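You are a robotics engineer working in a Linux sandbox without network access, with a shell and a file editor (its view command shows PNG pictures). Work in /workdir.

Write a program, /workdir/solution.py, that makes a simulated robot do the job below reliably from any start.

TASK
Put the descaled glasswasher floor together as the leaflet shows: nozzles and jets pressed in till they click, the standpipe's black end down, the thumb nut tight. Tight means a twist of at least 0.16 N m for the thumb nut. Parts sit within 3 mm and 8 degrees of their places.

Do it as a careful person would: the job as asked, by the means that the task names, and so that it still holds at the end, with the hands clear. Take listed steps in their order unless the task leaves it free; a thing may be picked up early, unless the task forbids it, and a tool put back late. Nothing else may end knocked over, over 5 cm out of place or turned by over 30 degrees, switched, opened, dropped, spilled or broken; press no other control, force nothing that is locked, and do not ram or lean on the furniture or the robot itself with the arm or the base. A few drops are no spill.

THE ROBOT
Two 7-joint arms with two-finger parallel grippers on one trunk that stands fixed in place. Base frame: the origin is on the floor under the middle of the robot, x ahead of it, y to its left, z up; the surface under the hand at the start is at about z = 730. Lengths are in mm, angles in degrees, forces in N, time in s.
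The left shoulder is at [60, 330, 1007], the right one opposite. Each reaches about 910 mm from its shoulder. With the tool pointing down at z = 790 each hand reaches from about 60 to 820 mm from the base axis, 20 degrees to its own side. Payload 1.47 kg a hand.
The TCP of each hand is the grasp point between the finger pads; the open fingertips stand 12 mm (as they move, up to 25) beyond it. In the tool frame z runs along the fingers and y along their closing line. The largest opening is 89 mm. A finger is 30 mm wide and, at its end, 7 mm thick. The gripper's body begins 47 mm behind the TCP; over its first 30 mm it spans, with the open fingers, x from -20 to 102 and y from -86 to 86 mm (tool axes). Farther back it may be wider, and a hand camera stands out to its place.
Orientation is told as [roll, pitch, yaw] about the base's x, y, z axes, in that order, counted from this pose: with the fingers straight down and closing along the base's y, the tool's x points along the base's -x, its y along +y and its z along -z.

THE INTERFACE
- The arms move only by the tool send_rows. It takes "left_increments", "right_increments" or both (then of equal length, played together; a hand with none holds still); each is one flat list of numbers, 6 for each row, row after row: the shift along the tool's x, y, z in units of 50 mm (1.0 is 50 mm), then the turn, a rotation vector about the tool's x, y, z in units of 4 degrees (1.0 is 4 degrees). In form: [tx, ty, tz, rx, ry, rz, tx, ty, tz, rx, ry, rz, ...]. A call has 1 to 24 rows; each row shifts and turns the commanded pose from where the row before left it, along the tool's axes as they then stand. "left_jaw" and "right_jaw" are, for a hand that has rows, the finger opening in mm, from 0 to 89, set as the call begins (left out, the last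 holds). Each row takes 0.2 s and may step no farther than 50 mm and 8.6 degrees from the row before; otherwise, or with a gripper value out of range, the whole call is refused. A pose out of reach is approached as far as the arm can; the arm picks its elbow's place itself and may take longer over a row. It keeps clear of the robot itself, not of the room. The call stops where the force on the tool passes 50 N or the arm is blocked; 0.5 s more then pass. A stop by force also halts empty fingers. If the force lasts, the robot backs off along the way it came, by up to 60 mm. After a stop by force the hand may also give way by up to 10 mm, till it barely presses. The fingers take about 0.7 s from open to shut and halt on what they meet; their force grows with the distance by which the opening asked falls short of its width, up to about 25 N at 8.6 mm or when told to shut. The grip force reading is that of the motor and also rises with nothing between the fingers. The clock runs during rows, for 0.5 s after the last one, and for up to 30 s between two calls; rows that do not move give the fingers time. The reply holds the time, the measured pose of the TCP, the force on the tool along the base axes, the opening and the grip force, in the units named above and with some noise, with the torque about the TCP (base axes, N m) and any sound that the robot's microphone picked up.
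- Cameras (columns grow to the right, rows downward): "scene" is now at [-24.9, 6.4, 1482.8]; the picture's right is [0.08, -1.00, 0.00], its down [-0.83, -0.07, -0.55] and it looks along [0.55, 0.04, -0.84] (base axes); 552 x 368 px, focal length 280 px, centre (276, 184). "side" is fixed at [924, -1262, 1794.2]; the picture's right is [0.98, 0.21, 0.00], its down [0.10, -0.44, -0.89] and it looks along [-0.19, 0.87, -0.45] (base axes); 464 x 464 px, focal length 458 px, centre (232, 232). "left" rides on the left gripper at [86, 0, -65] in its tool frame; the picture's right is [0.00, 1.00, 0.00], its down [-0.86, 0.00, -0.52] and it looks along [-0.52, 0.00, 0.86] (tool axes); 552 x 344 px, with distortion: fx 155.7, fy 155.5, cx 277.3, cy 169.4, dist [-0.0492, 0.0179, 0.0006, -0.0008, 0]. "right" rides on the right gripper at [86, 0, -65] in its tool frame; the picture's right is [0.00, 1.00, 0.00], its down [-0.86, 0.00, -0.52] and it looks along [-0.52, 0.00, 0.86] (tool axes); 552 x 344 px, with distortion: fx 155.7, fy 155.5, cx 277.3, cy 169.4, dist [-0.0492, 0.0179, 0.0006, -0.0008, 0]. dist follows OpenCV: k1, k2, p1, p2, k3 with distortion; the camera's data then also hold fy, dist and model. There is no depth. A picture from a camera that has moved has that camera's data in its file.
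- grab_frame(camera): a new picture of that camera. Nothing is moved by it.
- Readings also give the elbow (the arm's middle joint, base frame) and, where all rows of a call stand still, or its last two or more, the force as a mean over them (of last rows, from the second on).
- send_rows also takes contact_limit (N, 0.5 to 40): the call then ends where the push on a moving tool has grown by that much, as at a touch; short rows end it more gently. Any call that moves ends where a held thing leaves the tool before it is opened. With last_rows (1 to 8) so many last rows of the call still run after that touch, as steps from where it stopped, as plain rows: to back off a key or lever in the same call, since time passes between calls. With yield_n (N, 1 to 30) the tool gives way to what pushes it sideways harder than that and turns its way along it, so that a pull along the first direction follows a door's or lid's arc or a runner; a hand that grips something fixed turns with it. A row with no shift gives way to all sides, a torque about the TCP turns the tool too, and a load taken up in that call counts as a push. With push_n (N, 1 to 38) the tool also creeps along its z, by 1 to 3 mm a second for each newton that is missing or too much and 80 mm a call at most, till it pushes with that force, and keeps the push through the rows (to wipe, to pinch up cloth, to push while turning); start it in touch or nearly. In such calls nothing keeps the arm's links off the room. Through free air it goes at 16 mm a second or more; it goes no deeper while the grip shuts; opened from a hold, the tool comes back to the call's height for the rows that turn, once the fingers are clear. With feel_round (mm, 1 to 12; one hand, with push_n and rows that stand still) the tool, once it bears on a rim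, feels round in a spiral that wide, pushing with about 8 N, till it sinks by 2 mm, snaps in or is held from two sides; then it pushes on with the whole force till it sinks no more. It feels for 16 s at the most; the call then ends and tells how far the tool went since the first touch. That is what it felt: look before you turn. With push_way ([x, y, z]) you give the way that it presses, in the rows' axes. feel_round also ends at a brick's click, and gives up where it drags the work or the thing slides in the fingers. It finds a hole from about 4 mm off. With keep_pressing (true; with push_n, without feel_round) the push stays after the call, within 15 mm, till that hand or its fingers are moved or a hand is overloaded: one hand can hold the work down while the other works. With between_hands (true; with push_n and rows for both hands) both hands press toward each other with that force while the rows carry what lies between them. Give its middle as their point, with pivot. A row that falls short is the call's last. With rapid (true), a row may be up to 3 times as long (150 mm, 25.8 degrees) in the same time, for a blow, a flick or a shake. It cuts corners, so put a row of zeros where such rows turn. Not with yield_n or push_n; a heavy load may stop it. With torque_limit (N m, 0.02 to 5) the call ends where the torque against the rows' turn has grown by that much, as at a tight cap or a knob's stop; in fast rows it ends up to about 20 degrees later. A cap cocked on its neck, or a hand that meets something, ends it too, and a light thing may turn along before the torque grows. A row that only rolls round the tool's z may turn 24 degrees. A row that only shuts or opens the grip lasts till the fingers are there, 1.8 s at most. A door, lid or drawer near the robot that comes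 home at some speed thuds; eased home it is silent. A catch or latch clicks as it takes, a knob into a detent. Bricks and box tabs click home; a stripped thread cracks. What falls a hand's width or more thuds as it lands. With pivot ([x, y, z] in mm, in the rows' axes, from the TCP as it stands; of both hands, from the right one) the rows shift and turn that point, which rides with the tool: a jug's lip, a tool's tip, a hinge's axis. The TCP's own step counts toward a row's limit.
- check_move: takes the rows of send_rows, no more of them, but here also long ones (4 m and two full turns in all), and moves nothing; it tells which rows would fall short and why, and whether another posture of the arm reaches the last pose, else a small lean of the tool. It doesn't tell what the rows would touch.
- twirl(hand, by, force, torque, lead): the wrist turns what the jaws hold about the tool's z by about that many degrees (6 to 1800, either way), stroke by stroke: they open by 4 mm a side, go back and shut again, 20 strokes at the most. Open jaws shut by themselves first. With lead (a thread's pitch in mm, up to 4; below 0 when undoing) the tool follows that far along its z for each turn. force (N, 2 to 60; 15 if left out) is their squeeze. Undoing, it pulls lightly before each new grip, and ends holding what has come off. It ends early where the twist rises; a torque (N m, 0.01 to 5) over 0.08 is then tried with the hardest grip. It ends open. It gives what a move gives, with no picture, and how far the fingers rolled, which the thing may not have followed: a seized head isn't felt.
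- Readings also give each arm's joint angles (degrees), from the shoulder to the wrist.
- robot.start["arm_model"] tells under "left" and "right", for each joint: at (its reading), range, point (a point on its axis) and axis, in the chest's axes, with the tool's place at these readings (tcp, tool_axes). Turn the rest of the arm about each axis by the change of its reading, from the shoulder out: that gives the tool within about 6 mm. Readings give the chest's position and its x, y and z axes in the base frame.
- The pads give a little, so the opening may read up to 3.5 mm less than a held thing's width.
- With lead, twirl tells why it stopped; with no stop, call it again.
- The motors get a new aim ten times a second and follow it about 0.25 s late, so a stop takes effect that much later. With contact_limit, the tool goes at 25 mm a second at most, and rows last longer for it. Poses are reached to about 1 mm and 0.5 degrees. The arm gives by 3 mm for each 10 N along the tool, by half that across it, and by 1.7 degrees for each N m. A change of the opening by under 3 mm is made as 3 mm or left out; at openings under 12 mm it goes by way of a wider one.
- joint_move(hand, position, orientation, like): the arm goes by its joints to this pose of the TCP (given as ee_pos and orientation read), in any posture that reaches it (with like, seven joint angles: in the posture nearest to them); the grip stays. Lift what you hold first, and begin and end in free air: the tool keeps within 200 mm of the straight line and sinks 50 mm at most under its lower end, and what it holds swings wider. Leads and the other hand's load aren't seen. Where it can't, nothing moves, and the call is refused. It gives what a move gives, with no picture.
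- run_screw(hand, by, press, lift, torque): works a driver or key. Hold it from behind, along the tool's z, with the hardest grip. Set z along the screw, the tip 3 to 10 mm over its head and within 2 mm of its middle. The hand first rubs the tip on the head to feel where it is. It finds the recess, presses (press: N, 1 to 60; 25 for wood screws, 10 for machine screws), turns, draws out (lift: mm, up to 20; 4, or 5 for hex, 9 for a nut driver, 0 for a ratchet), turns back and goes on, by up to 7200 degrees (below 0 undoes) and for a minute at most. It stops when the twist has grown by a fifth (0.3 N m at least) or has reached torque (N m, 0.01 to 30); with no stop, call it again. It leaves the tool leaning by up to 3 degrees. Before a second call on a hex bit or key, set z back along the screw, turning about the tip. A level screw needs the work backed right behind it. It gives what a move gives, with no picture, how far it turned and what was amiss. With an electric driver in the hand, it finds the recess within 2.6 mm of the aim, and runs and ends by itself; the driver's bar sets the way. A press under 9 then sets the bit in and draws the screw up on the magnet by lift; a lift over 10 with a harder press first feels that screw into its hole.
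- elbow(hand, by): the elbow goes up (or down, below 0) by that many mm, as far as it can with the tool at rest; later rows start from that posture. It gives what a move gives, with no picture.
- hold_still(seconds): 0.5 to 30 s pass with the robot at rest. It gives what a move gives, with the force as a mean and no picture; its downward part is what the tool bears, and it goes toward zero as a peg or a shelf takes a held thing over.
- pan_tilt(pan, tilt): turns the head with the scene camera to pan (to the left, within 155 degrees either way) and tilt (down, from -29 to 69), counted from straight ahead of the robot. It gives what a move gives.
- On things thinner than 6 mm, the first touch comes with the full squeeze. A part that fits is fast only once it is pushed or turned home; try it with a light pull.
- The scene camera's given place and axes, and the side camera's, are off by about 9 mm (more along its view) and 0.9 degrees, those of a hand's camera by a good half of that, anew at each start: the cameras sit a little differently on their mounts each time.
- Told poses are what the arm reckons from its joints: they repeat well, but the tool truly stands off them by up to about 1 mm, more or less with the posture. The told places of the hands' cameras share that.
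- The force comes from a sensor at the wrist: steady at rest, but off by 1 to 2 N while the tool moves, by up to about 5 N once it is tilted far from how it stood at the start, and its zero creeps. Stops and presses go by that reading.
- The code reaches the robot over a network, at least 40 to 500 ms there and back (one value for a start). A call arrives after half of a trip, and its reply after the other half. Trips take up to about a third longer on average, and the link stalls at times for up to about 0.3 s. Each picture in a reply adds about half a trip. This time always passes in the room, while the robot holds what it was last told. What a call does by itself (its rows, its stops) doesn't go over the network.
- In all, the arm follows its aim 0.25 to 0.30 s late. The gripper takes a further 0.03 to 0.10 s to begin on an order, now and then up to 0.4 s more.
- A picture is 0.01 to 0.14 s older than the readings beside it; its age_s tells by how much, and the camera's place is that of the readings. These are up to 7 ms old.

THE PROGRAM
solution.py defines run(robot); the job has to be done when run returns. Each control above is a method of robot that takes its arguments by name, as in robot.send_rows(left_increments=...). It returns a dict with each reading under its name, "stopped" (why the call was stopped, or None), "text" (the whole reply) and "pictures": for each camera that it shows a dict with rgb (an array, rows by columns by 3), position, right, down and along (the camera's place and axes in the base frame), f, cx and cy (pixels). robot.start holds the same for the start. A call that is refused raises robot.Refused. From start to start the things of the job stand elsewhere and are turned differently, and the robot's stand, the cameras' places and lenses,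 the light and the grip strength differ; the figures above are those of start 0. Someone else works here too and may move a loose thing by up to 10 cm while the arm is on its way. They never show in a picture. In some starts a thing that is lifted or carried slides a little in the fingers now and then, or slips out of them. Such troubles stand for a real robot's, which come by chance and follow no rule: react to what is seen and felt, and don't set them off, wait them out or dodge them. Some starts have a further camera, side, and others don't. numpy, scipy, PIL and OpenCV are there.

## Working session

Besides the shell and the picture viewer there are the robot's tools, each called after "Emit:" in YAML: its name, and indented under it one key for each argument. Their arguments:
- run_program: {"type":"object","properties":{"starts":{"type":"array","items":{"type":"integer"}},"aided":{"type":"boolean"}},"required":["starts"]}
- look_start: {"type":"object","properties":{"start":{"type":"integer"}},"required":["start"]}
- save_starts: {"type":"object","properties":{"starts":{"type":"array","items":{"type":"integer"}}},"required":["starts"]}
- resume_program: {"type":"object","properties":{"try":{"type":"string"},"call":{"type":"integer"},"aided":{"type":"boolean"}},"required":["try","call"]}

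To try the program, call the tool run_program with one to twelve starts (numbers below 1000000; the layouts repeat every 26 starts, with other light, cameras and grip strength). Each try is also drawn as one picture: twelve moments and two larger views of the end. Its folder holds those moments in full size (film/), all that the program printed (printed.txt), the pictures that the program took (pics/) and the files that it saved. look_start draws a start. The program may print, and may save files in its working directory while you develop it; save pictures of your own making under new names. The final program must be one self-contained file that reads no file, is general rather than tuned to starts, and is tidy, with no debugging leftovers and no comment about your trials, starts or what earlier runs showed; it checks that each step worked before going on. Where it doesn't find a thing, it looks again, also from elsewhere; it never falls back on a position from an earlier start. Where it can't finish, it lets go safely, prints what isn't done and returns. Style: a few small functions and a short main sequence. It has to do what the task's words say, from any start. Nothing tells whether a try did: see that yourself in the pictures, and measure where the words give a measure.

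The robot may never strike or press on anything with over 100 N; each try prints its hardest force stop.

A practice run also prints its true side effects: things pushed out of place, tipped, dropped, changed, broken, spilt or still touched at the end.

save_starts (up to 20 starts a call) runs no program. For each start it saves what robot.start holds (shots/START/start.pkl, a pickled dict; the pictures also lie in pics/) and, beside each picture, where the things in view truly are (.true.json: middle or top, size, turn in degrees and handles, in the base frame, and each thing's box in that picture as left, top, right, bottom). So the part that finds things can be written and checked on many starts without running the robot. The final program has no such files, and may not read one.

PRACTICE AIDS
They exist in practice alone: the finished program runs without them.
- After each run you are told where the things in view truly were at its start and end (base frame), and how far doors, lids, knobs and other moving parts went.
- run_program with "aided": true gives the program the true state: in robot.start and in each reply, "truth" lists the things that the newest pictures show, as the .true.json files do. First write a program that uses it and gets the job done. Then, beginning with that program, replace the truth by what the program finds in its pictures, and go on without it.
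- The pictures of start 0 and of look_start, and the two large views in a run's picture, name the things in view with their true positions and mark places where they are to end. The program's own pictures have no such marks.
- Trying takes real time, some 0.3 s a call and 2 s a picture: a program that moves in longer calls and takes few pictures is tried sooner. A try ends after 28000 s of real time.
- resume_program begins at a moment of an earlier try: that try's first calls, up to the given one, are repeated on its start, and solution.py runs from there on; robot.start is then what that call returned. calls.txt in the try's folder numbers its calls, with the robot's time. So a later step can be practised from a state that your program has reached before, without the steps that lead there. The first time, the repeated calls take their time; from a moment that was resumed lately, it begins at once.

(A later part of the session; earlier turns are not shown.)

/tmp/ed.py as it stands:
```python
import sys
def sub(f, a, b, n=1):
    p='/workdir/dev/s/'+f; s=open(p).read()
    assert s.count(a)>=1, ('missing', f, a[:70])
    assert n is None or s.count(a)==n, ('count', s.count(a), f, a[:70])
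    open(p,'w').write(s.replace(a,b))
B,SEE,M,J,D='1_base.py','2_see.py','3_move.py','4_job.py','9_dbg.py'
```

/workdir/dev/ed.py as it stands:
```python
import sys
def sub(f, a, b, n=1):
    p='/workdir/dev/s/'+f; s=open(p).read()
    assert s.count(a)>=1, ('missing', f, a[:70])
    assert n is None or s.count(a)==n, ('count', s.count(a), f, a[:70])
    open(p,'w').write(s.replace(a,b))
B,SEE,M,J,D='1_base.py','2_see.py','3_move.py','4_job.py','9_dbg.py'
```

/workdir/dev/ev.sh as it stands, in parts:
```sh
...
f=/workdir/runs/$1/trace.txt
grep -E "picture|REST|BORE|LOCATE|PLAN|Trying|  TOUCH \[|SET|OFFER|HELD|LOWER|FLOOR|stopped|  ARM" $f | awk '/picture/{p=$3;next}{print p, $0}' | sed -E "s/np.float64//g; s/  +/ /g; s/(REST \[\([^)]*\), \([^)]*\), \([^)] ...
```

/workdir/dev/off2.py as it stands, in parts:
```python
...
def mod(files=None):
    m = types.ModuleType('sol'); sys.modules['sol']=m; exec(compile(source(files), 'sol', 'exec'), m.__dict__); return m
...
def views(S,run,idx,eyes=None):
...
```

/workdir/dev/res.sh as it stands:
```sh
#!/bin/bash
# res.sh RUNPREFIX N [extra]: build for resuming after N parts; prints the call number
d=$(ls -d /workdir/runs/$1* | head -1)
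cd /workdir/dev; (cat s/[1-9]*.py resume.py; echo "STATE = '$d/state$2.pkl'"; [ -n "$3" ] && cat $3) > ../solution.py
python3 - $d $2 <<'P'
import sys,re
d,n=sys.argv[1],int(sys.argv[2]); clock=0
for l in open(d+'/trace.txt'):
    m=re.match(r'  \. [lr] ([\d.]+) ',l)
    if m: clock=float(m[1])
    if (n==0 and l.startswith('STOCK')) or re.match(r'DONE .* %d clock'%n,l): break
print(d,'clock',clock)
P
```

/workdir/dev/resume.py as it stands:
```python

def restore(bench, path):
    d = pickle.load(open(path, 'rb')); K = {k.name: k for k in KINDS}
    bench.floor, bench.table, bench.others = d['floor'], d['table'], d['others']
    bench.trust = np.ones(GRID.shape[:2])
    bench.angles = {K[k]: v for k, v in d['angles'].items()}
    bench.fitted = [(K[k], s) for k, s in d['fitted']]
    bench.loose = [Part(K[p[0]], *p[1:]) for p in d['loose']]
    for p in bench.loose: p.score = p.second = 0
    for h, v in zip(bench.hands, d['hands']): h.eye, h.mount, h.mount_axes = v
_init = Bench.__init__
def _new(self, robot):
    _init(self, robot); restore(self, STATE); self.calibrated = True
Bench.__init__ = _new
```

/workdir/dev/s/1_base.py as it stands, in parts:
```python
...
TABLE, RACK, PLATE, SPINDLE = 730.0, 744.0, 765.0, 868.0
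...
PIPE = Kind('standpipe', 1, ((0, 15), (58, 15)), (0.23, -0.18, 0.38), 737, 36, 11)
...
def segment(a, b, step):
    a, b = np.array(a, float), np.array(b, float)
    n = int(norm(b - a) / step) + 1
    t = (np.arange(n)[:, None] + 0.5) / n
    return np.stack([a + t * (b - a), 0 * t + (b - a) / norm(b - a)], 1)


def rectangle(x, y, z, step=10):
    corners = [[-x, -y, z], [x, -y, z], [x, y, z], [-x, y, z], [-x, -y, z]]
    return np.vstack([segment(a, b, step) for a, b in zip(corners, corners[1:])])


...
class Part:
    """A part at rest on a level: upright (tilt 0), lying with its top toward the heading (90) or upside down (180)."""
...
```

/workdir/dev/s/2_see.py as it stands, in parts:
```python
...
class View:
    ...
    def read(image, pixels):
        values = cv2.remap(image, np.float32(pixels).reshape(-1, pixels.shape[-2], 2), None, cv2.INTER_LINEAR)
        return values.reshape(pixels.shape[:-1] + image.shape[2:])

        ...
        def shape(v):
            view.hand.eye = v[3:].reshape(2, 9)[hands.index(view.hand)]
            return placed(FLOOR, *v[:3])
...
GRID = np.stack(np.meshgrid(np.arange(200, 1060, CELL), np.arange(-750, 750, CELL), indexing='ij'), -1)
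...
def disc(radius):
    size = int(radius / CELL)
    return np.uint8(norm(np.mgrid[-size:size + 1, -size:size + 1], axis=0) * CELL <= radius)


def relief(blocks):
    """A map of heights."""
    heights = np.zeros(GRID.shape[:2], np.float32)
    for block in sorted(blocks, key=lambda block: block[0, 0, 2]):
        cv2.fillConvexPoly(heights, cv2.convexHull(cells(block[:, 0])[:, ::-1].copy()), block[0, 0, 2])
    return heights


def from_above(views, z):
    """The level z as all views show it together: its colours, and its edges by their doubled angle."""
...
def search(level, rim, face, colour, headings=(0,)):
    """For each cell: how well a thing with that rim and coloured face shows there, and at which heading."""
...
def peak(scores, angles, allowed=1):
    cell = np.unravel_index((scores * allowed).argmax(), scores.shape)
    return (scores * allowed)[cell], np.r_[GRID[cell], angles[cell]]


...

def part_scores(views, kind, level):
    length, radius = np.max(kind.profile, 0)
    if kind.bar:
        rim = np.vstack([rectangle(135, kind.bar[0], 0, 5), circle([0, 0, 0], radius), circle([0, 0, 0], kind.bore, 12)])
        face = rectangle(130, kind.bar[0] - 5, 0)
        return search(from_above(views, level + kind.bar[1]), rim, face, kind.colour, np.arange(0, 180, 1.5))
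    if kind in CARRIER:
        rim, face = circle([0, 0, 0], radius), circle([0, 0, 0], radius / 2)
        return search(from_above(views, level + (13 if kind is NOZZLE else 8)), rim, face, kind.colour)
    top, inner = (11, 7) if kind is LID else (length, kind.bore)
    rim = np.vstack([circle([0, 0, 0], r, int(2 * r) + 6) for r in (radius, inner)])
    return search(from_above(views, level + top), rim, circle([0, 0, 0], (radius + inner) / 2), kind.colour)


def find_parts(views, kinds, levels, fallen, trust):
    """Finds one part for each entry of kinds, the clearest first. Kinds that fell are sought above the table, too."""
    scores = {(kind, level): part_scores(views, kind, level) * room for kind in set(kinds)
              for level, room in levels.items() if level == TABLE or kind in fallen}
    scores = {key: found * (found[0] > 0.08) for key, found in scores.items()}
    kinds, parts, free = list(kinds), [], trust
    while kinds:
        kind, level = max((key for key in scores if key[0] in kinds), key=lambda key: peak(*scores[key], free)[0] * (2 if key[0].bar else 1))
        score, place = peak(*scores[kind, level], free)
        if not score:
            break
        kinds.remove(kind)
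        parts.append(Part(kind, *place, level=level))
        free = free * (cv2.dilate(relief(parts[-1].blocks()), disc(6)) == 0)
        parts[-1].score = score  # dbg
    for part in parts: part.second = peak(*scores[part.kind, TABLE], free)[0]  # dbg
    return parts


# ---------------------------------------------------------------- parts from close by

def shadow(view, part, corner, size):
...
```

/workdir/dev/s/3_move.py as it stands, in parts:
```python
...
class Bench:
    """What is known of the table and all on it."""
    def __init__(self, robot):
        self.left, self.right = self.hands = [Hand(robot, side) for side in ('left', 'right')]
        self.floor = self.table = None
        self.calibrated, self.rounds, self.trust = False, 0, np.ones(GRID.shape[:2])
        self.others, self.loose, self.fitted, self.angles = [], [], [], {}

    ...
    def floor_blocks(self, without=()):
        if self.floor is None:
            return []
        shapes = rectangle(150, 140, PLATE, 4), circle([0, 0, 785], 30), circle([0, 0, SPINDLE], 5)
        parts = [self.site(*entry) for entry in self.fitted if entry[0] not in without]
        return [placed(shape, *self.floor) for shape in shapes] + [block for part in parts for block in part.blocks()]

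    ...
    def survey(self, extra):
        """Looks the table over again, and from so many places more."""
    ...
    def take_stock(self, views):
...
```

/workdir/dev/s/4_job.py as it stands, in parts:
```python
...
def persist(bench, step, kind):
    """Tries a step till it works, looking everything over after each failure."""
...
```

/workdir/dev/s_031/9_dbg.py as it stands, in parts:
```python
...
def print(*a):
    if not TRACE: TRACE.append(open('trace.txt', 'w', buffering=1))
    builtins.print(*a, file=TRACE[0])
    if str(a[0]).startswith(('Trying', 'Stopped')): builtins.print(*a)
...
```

View /tmp/a.png

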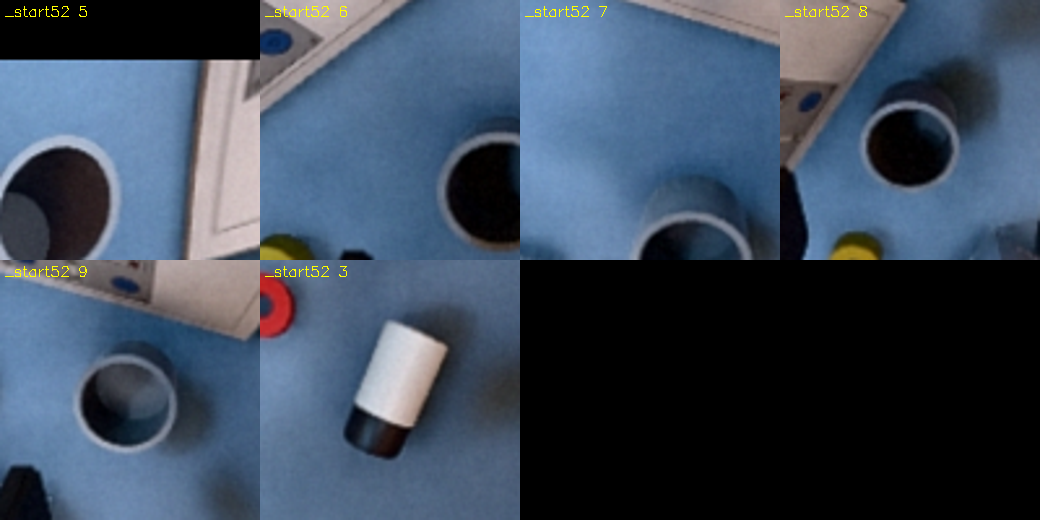

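```bash
cd /workdir/dev && cat > /tmp/e.py <<'EOF'
from ed import *
sub(SEE, '''def part_scores(views, kind, level):
    length, radius = np.max(kind.profile, 0)
''', '''def part_scores(views, kind, tilt, level):
    length, radius = np.max(kind.profile, 0)
    if tilt:    # the standpipe on its side, which is white but for its lower third
        rim = np.vstack([rectangle(length / 2, radius, 0, 3), segment([-11, -radius, 0], [-11, radius, 0], 2)])
        return search(from_above(views, level + radius), rim, segment([-8, 0, 0], [24, 0, 0], 2), kind.colour, range(0, 360, 6))
''')
s=open(SEE).read()
a=s.index('def find_parts'); b=s.index('# ---------------------------------------------------------------- parts from close by')
s=s[:a]+'''def find_parts(views, kinds, levels, fallen, trust):
    """Finds one part for each entry of kinds, the clearest first. Kinds that fell are sought above the table, too."""
    scores = {(kind, tilt, level): part_scores(views, kind, tilt, level) * room
              for kind in set(kinds) for tilt in ((0, 90) if kind is PIPE else (0,))
              for level, room in levels.items() if level == TABLE or kind in fallen}
    scores = {key: found * (found[0] > 0.08) for key, found in scores.items()}
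    kinds, parts, free = list(kinds), [], trust
    while kinds:
        key = max((key for key in scores if key[0] in kinds), key=lambda key: peak(*scores[key], free)[0] * (2 if key[0].bar else 1))
        score, place = peak(*scores[key], free)
        if not score:
            break
        kinds.remove(key[0])
        parts.append(Part(key[0], *place, *key[1:]))
        free = free * (cv2.dilate(relief(parts[-1].blocks()), disc(6)) == 0)
        parts[-1].score = score  # dbg
    for part in parts: part.second = max(peak(*scores[key], free)[0] for key in scores if key[0] is part.kind)  # dbg
    return parts


'''+s[b:]
open(SEE,'w').write(s)
EOF
python3 /tmp/e.py; cat > t40.py <<'EOF'
from off2 import *
S=mod(); S.print=lambda *a:None
run=sys.argv[1]; idx=eval(sys.argv[2])
H,V,st=views(S,run,idx)
b=S.Bench.__new__(S.Bench); b.hands=[]; b.floor=st['floor']; b.fitted=[]; b.angles={}; b.trust=np.ones(S.GRID.shape[:2]); S.stock=lambda b:None
b.take_stock(V)
blocks=b.floor_blocks()+b.others+[k for p in b.loose if p.kind.bar for k in p.blocks()]
sc,pl=S.peak(*S.part_scores(V,S.PIPE,90,730.),b.free(blocks,6))
print(run,len(b.loose),[(p.x,p.y,p.heading,p.tilt,round(p.score,2),round(p.second,2)) for p in b.loose if p.kind is S.PIPE],'lying',round(sc,2),pl,'low',sorted((round(p.score-p.second,2),p.kind.name) for p in b.loose)[:2])
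EOF
nproc; python3 t40.py 035_start52 "range(8,14)" | sed 's/np.float64//g'; python3 t40.py 035_start52 "range(8,18)"| sed 's/np.float64//g';  ls -d ../runs/03[13]_* | xargs -n1 basename | xargs -P 4 -I{} python3 t40.py {} "range(14)" | sed 's/np.float64//g; s/[()]//g'
```

```text
2Traceback (most recent call last):
  File "/tmp/e.py", line 10, in <module>
    s=open(SEE).read()
      ~~~~^^^^^
FileNotFoundError: [Errno 2] No such file or directory: '2_see.py'
Traceback (most recent call last):
  File "/workdir/dev/t40.py", line 6, in <module>
    b.take_stock(V)
    ~~~~~~~~~~~~^^^
  File "sol", line 897, in take_stock
  File "sol", line 459, in find_parts
TypeError: part_scores() missing 1 required positional argument: 'level'
Traceback (most recent call last):
  File "/workdir/dev/t40.py", line 6, in <module>
    b.take_stock(V)
    ~~~~~~~~~~~~^^^
  File "sol", line 897, in take_stock
  File "sol", line 459, in find_parts
TypeError: part_scores() missing 1 required positional argument: 'level'
Traceback (most recent call last):
  File "/workdir/dev/t40.py", line 6, in <module>
    b.take_stock(V)
    ~~~~~~~~~~~~^^^
  File "sol", line 897, in take_stock
  File "sol", line 459, in find_parts
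TypeError: part_scores() missing 1 required positional argument: 'level'
Traceback (most recent call last):
  File "/workdir/dev/t40.py", line 6, in <module>
    b.take_stock(V)
    ~~~~~~~~~~~~^^^
  File "sol", line 897, in take_stock
  File "sol", line 459, in find_parts
TypeError: part_scores() missing 1 required positional argument: 'level'
Traceback (most recent call last):
  File "/workdir/dev/t40.py", line 6, in <module>
    b.take_stock(V)
    ~~~~~~~~~~~~^^^
  File "sol", line 897, in take_stock
  File "sol", line 459, in find_parts
TypeError: part_scores() missing 1 required positional argument: 'level'
Traceback (most recent call last):
  File "/workdir/dev/t40.py", line 6, in <module>
    b.take_stock(V)
    ~~~~~~~~~~~~^^^
  File "sol", line 897, in take_stock
  File "sol", line 459, in find_parts
TypeError: part_scores() missing 1 required positional argument: 'level'
Traceback (most recent call last):
  File "/workdir/dev/t40.py", line 6, in <module>
    b.take_stock(V)
    ~~~~~~~~~~~~^^^
  File "sol", line 897, in take_stock
  File "sol", line 459, in find_parts
TypeError: part_scores() missing 1 required positional argument: 'level'
Traceback (most recent call last):
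  File "/workdir/dev/t40.py", line 6, in <module>
    b.take_stock(V)
    ~~~~~~~~~~~~^^^
  File "sol", line 897, in take_stock
  File "sol", line 459, in find_parts
TypeError: part_scores() missing 1 required positional argument: 'level'
Traceback (most recent call last):
  File "/workdir/dev/t40.py", line 6, in <module>
    b.take_stock(V)
    ~~~~~~~~~~~~^^^
  File "sol", line 897, in take_stock
  File "sol", line 459, in find_parts
TypeError: part_scores() missing 1 required positional argument: 'level'
Traceback (most recent call last):
  File "/workdir/dev/t40.py", line 6, in <module>
    b.take_stock(V)
    ~~~~~~~~~~~~^^^
  File "sol", line 897, in take_stock
  File "sol", line 459, in find_parts
TypeError: part_scores() missing 1 required positional argument: 'level'
Traceback (most recent call last):
  File "/workdir/dev/t40.py", line 6, in <module>
    b.take_stock(V)
    ~~~~~~~~~~~~^^^
  File "sol", line 897, in take_stock
  File "sol", line 459, in find_parts
TypeError: part_scores() missing 1 required positional argument: 'level'
Traceback (most recent call last):
  File "/workdir/dev/t40.py", line 6, in <module>
    b.take_stock(V)
    ~~~~~~~~~~~~^^^
  File "sol", line 897, in take_stock
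  File "sol", line 459, in find_parts
TypeError: part_scores() missing 1 required positional argument: 'level'
Traceback (most recent call last):
  File "/workdir/dev/t40.py", line 6, in <module>
    b.take_stock(V)
    ~~~~~~~~~~~~^^^
  File "sol", line 897, in take_stock
  File "sol", line 459, in find_parts
TypeError: part_scores() missing 1 required positional argument: 'level'
Traceback (most recent call last):
  File "/workdir/dev/t40.py", line 6, in <module>
    b.take_stock(V)
    ~~~~~~~~~~~~^^^
  File "sol", line 897, in take_stock
  File "sol", line 459, in find_parts
TypeError: part_scores() missing 1 required positional argument: 'level'
Traceback (most recent call last):
  File "/workdir/dev/t40.py", line 6, in <module>
    b.take_stock(V)
    ~~~~~~~~~~~~^^^
  File "sol", line 897, in take_stock
  File "sol", line 459, in find_parts
TypeError: part_scores() missing 1 required positional argument: 'level'
Traceback (most recent call last):
  File "/workdir/dev/t40.py", line 6, in <module>
    b.take_stock(V)
    ~~~~~~~~~~~~^^^
  File "sol", line 897, in take_stock
  File "sol", line 459, in find_parts
TypeError: part_scores() missing 1 required positional argument: 'level'
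Traceback (most recent call last):
  File "/workdir/dev/t40.py", line 6, in <module>
    b.take_stock(V)
    ~~~~~~~~~~~~^^^
  File "sol", line 897, in take_stock
  File "sol", line 459, in find_parts
TypeError: part_scores() missing 1 required positional argument: 'level'
Traceback (most recent call last):
  File "/workdir/dev/t40.py", line 6, in <module>
    b.take_stock(V)
    ~~~~~~~~~~~~^^^
  File "sol", line 897, in take_stock
  File "sol", line 459, in find_parts
TypeError: part_scores() missing 1 required positional argument: 'level'
Traceback (most recent call last):
  File "/workdir/dev/t40.py", line 6, in <module>
    b.take_stock(V)
    ~~~~~~~~~~~~^^^
  File "sol", line 897, in take_stock
  File "sol", line 459, in find_parts
TypeError: part_scores() missing 1 required positional argument: 'level'
Traceback (most recent call last):
  File "/workdir/dev/t40.py", line 6, in <module>
    b.take_stock(V)
    ~~~~~~~~~~~~^^^
  File "sol", line 897, in take_stock
  File "sol", line 459, in find_parts
TypeError: part_scores() missing 1 required positional argument: 'level'
Traceback (most recent call last):
  File "/workdir/dev/t40.py", line 6, in <module>
    b.take_stock(V)
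    ~~~~~~~~~~~~^^^
  File "sol", line 897, in take_stock
  File "sol", line 459, in find_parts
TypeError: part_scores() missing 1 required positional argument: 'level'
Traceback (most recent call last):
  File "/workdir/dev/t40.py", line 6, in <module>
    b.take_stock(V)
    ~~~~~~~~~~~~^^^
  File "sol", line 897, in take_stock
  File "sol", line 459, in find_parts
TypeError: part_scores() missing 1 required positional argument: 'level'
Traceback (most recent call last):
  File "/workdir/dev/t40.py", line 6, in <module>
    b.take_stock(V)
    ~~~~~~~~~~~~^^^
  File "sol", line 897, in take_stock
  File "sol", line 459, in find_parts
TypeError: part_scores() missing 1 required positional argument: 'level'
Traceback (most recent call last):
  File "/workdir/dev/t40.py", line 6, in <module>
    b.take_stock(V)
    ~~~~~~~~~~~~^^^
  File "sol", line 897, in take_stock
  File "sol", line 459, in find_parts
TypeError: part_scores() missing 1 required positional argument: 'level'
Traceback (most recent call last):
  File "/workdir/dev/t40.py", line 6, in <module>
    b.take_stock(V)
    ~~~~~~~~~~~~^^^
  File "sol", line 897, in take_stock
  File "sol", line 459, in find_parts
TypeError: part_scores() missing 1 required positional argument: 'level'
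Traceback (most recent call last):
  File "/workdir/dev/t40.py", line 6, in <module>
    b.take_stock(V)
    ~~~~~~~~~~~~^^^
  File "sol", line 897, in take_stock
  File "sol", line 459, in find_parts
TypeError: part_scores() missing 1 required positional argument: 'level'
```

```bash
cd /workdir/dev && python3 - <<'EOF'
s=open('/tmp/e.py').read()
s=s[s.index("s=open(SEE)"):].replace("open(SEE","open('s/2_see.py'")
exec(s)
EOF
(python3 t40.py 035_start52 "range(8,14)" && python3 t40.py 035_start52 "range(8,18)" &&  ls -d ../runs/03[13]_* | xargs -n1 basename | xargs -P 2 -I{} python3 t40.py {} "range(14)") 2>&1 | sed 's/np.float64//g; s/[()]//g' | tail -28
```

```text
035_start52 19 [544.0, -298.0, 276.0, 90, 0.43, 0.28] lying 0.43 [ 544. -298.  276.] low [0.15, 'standpipe', 0.16, 'thumb nut']
035_start52 19 [386.0, -408.0, 0.0, 0, 0.47, 0.4] lying 0.4 [ 548. -296.  276.] low [0.07, 'standpipe', 0.18, 'nozzle']
031_start25 19 [520.0, -462.0, 0.0, 0, 0.79, 0.19] lying 0.14 [ 520. -458.  258.] low [0.15, 'nozzle', 0.2, 'strainer lid']
031_start36 19 [682.0, -282.0, 0.0, 0, 0.85, 0.31] lying 0.18 [1042.   80.   90.] low [0.3, 'nozzle', 0.31, 'jet']
031_start37 19 [530.0, -486.0, 0.0, 0, 0.74, 0.18] lying 0.22 [ 648. -330.  192.] low [0.2, 'jet', 0.24, 'spacer']
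031_start38 19 [422.0, -292.0, 0.0, 0, 0.85, 0.21] lying 0.21 [1042. -144.  270.] low [0.03, 'nozzle', 0.04, 'spacer']
031_start39 19 [844.0, -570.0, 0.0, 0, 0.6, 0.26] lying 0.29 [ 846. -568.  330.] low [0.13, 'strainer lid', 0.28, 'thumb nut']
031_start40 19 [338.0, -300.0, 0.0, 0, 0.83, 0.21] lying 0.18 [ 310. -148.  180.] low [0.25, 'bush', 0.25, 'jet']
031_start42 19 [748.0, -522.0, 0.0, 0, 0.78, 0.2] lying 0.23 [ 752. -522.  324.] low [0.11, 'strainer lid', 0.22, 'jet']
031_start41 19 [650.0, -368.0, 0.0, 0, 0.87, 0.19] lying 0.17 [1042. -278.   90.] low [0.24, 'jet', 0.24, 'strainer lid']
031_start45 19 [602.0, -554.0, 0.0, 0, 0.62, 0.19] lying 0.22 [ 606. -560.  108.] low [0.16, 'jet', 0.22, 'jet']
031_start46 19 [406.0, -432.0, 0.0, 0, 0.85, 0.24] lying 0.23 [1042.  -96.   90.] low [0.16, 'jet', 0.25, 'jet']
031_start47 19 [586.0, -682.0, 0.0, 0, 0.49, 0.29] lying 0.34 [ 586. -684.  276.] low [0.19, 'standpipe', 0.21, 'thumb nut']
031_start59 19 [548.0, -278.0, 0.0, 0, 0.89, 0.19] lying 0.2 [ 456. -142.  168.] low [0.31, 'bush', 0.31, 'nozzle']
033_start53 19 [676.0, -452.0, 0.0, 0, 0.82, 0.24] lying 0.27 [ 684. -454.  162.] low [0.1, 'nozzle', 0.12, 'nozzle']
033_start52 19 [506.0, -170.0, 0.0, 0, 0.88, 0.44] lying 0.19 [ 356. -412.  348.] low [0.21, 'nozzle', 0.31, 'nozzle']
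033_start54 19 [560.0, -314.0, 0.0, 0, 0.85, 0.2] lying 0.17 [1042.  -66.   90.] low [0.31, 'jet', 0.38, 'nozzle']
033_start55 19 [422.0, -348.0, 0.0, 0, 0.86, 0.26] lying 0.18 [ 482. -366.   48.] low [0.2, 'nozzle', 0.21, 'nozzle']
033_start56 19 [790.0, -424.0, 0.0, 0, 0.78, 0.41] lying 0.29 [ 794. -424.  342.] low [0.27, 'jet', 0.3, 'jet']
033_start57 19 [556.0, -198.0, 0.0, 0, 0.87, 0.23] lying 0.23 [1042. -112.   90.] low [0.24, 'jet', 0.24, 'strainer lid']
033_start58 19 [454.0, -234.0, 0.0, 0, 0.86, 0.19] lying 0.19 [710. 476. 108.] low [0.35, 'jet', 0.36, 'strainer lid']
033_start60 19 [856.0, -124.0, 0.0, 0, 0.83, 0.19] lying 0.17 [ 858. -124.    0.] low [0.18, 'spacer', 0.26, 'nozzle']
033_start74 19 [538.0, -324.0, 0.0, 0, 0.84, 0.2] lying 0.19 [ 392. -420.   84.] low [0.01, 'nozzle', 0.01, 'spacer']
033_start61 19 [594.0, -392.0, 0.0, 0, 0.88, 0.18] lying 0.17 [1042. -374.  270.] low [0.24, 'nozzle', 0.28, 'nozzle']
033_start76 19 [548.0, -282.0, 0.0, 0, 0.85, 0.18] lying 0.18 [434. 624. 270.] low [0.2, 'jet', 0.23, 'jet']
033_start85 19 [548.0, -278.0, 0.0, 0, 0.9, 0.18] lying 0.17 [ 456. -144.  168.] low [0.26, 'bush', 0.36, 'nozzle']
```

```bash
cd /workdir/dev && cat > /tmp/e.py <<'EOF'
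from ed import *
sub(M, "self.calibrated, self.rounds, self.trust = False, 0, np.ones(GRID.shape[:2])", "self.calibrated, self.rounds, self.trust = False, 0, np.float32(GRID[..., 0] < 970)")
EOF
python3 /tmp/e.py; tail -2 ../runs/035_start52/calls.txt; cat > x_pipe.py <<'EOF'


def run(robot):
    bench = Bench(robot)
    bench.survey(0)
    persist(bench, fit_next, PIPE)
EOF
./res.sh 035_start52 0 x_pipe.py
```

```text
154 242.2 s send_rows
155 242.2 s grab_frame
/workdir/runs/035_start52 clock 242.2
```

Emit:
resume_program:
  try: "035_start52"
  call: 155

```text
start 52: the program ran to its end; ended at 392 s after 77 calls; force stops 0; side effects: none; picture: runs/036_start52/film.png
truly, at the start (base frame, mm): glasswasher floor middle [465.0, 50.0, 799.0], turned -90.0 degrees; filter cup middle [341.0, -155.0, 750.0], turned -20.0 degrees; strainer lid middle [313.0, -319.0, 741.0], turned 163.0 degrees; filter cup middle [644.0, -157.0, 750.0], turned -60.0 degrees; strainer lid middle [592.0, -375.0, 741.0], turned 153.0 degrees; standpipe middle [507.0, -170.0, 759.0], turned 11.0 degrees; bearing bush middle [663.0, -34.0, 737.0], turned 78.0 degrees; wash arm middle [472.0, 266.0, 739.0], turned -3.0 degrees; spacer middle [399.0, -237.0, 737.0], turned 19.0 degrees; rinse arm middle [482.0, 343.0, 738.0], turned 1.0 degrees; thrust washer middle [622.0, -298.0, 734.0], turned -62.0 degrees; wash nozzle middle [440.0, 533.0, 740.0], turned 162.0 degrees; wash nozzle middle [619.0, 470.0, 740.0], turned 173.0 degrees; wash nozzle middle [310.0, 503.0, 740.0], turned -26.0 degrees; wash nozzle middle [597.0, 524.0, 740.0], turned -41.0 degrees; rinse jet middle [314.0, 362.0, 737.0], turned -102.0 degrees
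truly, at the end (base frame, mm): glasswasher floor middle [465.0, 50.0, 799.0], turned -90.0 degrees; filter cup middle [341.0, -155.0, 750.0], turned -20.0 degrees; strainer lid middle [313.0, -319.0, 741.0], turned 163.0 degrees; filter cup middle [686.0, -130.0, 750.0], turned 27.0 degrees; strainer lid middle [592.0, -375.0, 741.0], turned 153.0 degrees; standpipe middle [550.0, -41.0, 766.0], turned 16.0 degrees; bearing bush middle [663.0, -34.0, 737.0], turned 78.0 degrees; wash arm middle [472.0, 266.0, 739.0], turned -3.0 degrees; spacer middle [399.0, -237.0, 737.0], turned 19.0 degrees; rinse arm middle [482.0, 343.0, 738.0], turned 1.0 degrees; thrust washer middle [622.0, -298.0, 734.0], turned -62.0 degrees; rinse jet middle [314.0, 362.0, 737.0], turned -102.0 degrees; thumb nut middle [361.0, -411.0, 738.0], turned -83.0 degrees; nozzle holder middle [468.0, 430.0, 737.0], turned -89.0 degrees
```

```bash
cd /workdir/dev && grep -vE "^  \. |WAY" ../runs/036_start52/trace.txt | sed 's/np.float64//g' | cut -c1-150
```

```text
REFLOOR [ 0.02 -0.26 -0.03] [0.   0.94 0.95 0.   0.77 0.95]
LEAF [726.   28.    0.5] 0.5
RACK [468. 430.   2.] 0.44
STOCK 19 of 19 arm(480,342) 0.69/0.30 arm(472,264) 0.64/0.27 nut(360,-412) 0.74/0.18 bush(662,-34) 0.73/0.09 washer(622,-298) 0.72/0.00 cup(340,-156) 
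  LOCATE standpipe 90 [ 548.19 -293.77  275.37] [0.67] 730.0
PLANS [(inf), (21.5), (15.2)]
PLAN standpipe 90 right lean 0 h 275 gap 16 0.0 None
  LOCATE standpipe 90 [ 548.06 -293.92  274.87] [0.59] 730.0
SET DOWN 480.0 -190.0 240
  LOCATE standpipe 90 [ 476.59 -188.53  239.98] [0.65] 730.0
PLANS [(2.6)]
PLAN standpipe 90 left lean 0 h 240 gap 16 2.6 ((0.0), 0, (90, 85), 30)
  LOCATE standpipe 90 [ 477.43 -188.96  240.39] [0.8] 730.0
HAND OVER [560. 150. 830.]
  FELT -1.863551065754517 [-0.1  0.2 -0.5]
  OFFERED [-3.01 -0.68] [0.7]
  HELD standpipe [-0.48 -0.15] [0.66]
  FLOOR [-0.23  0.24  0.02] [0.9]
  LOWER [-0.36  0.98 24.84] [-0.1 -0.3 -0.1]
  LOWER [-0.44  0.64 -0.46] [0.1 0.1 0. ]
DONE standpipe 1 clock 366.6 392.0
```

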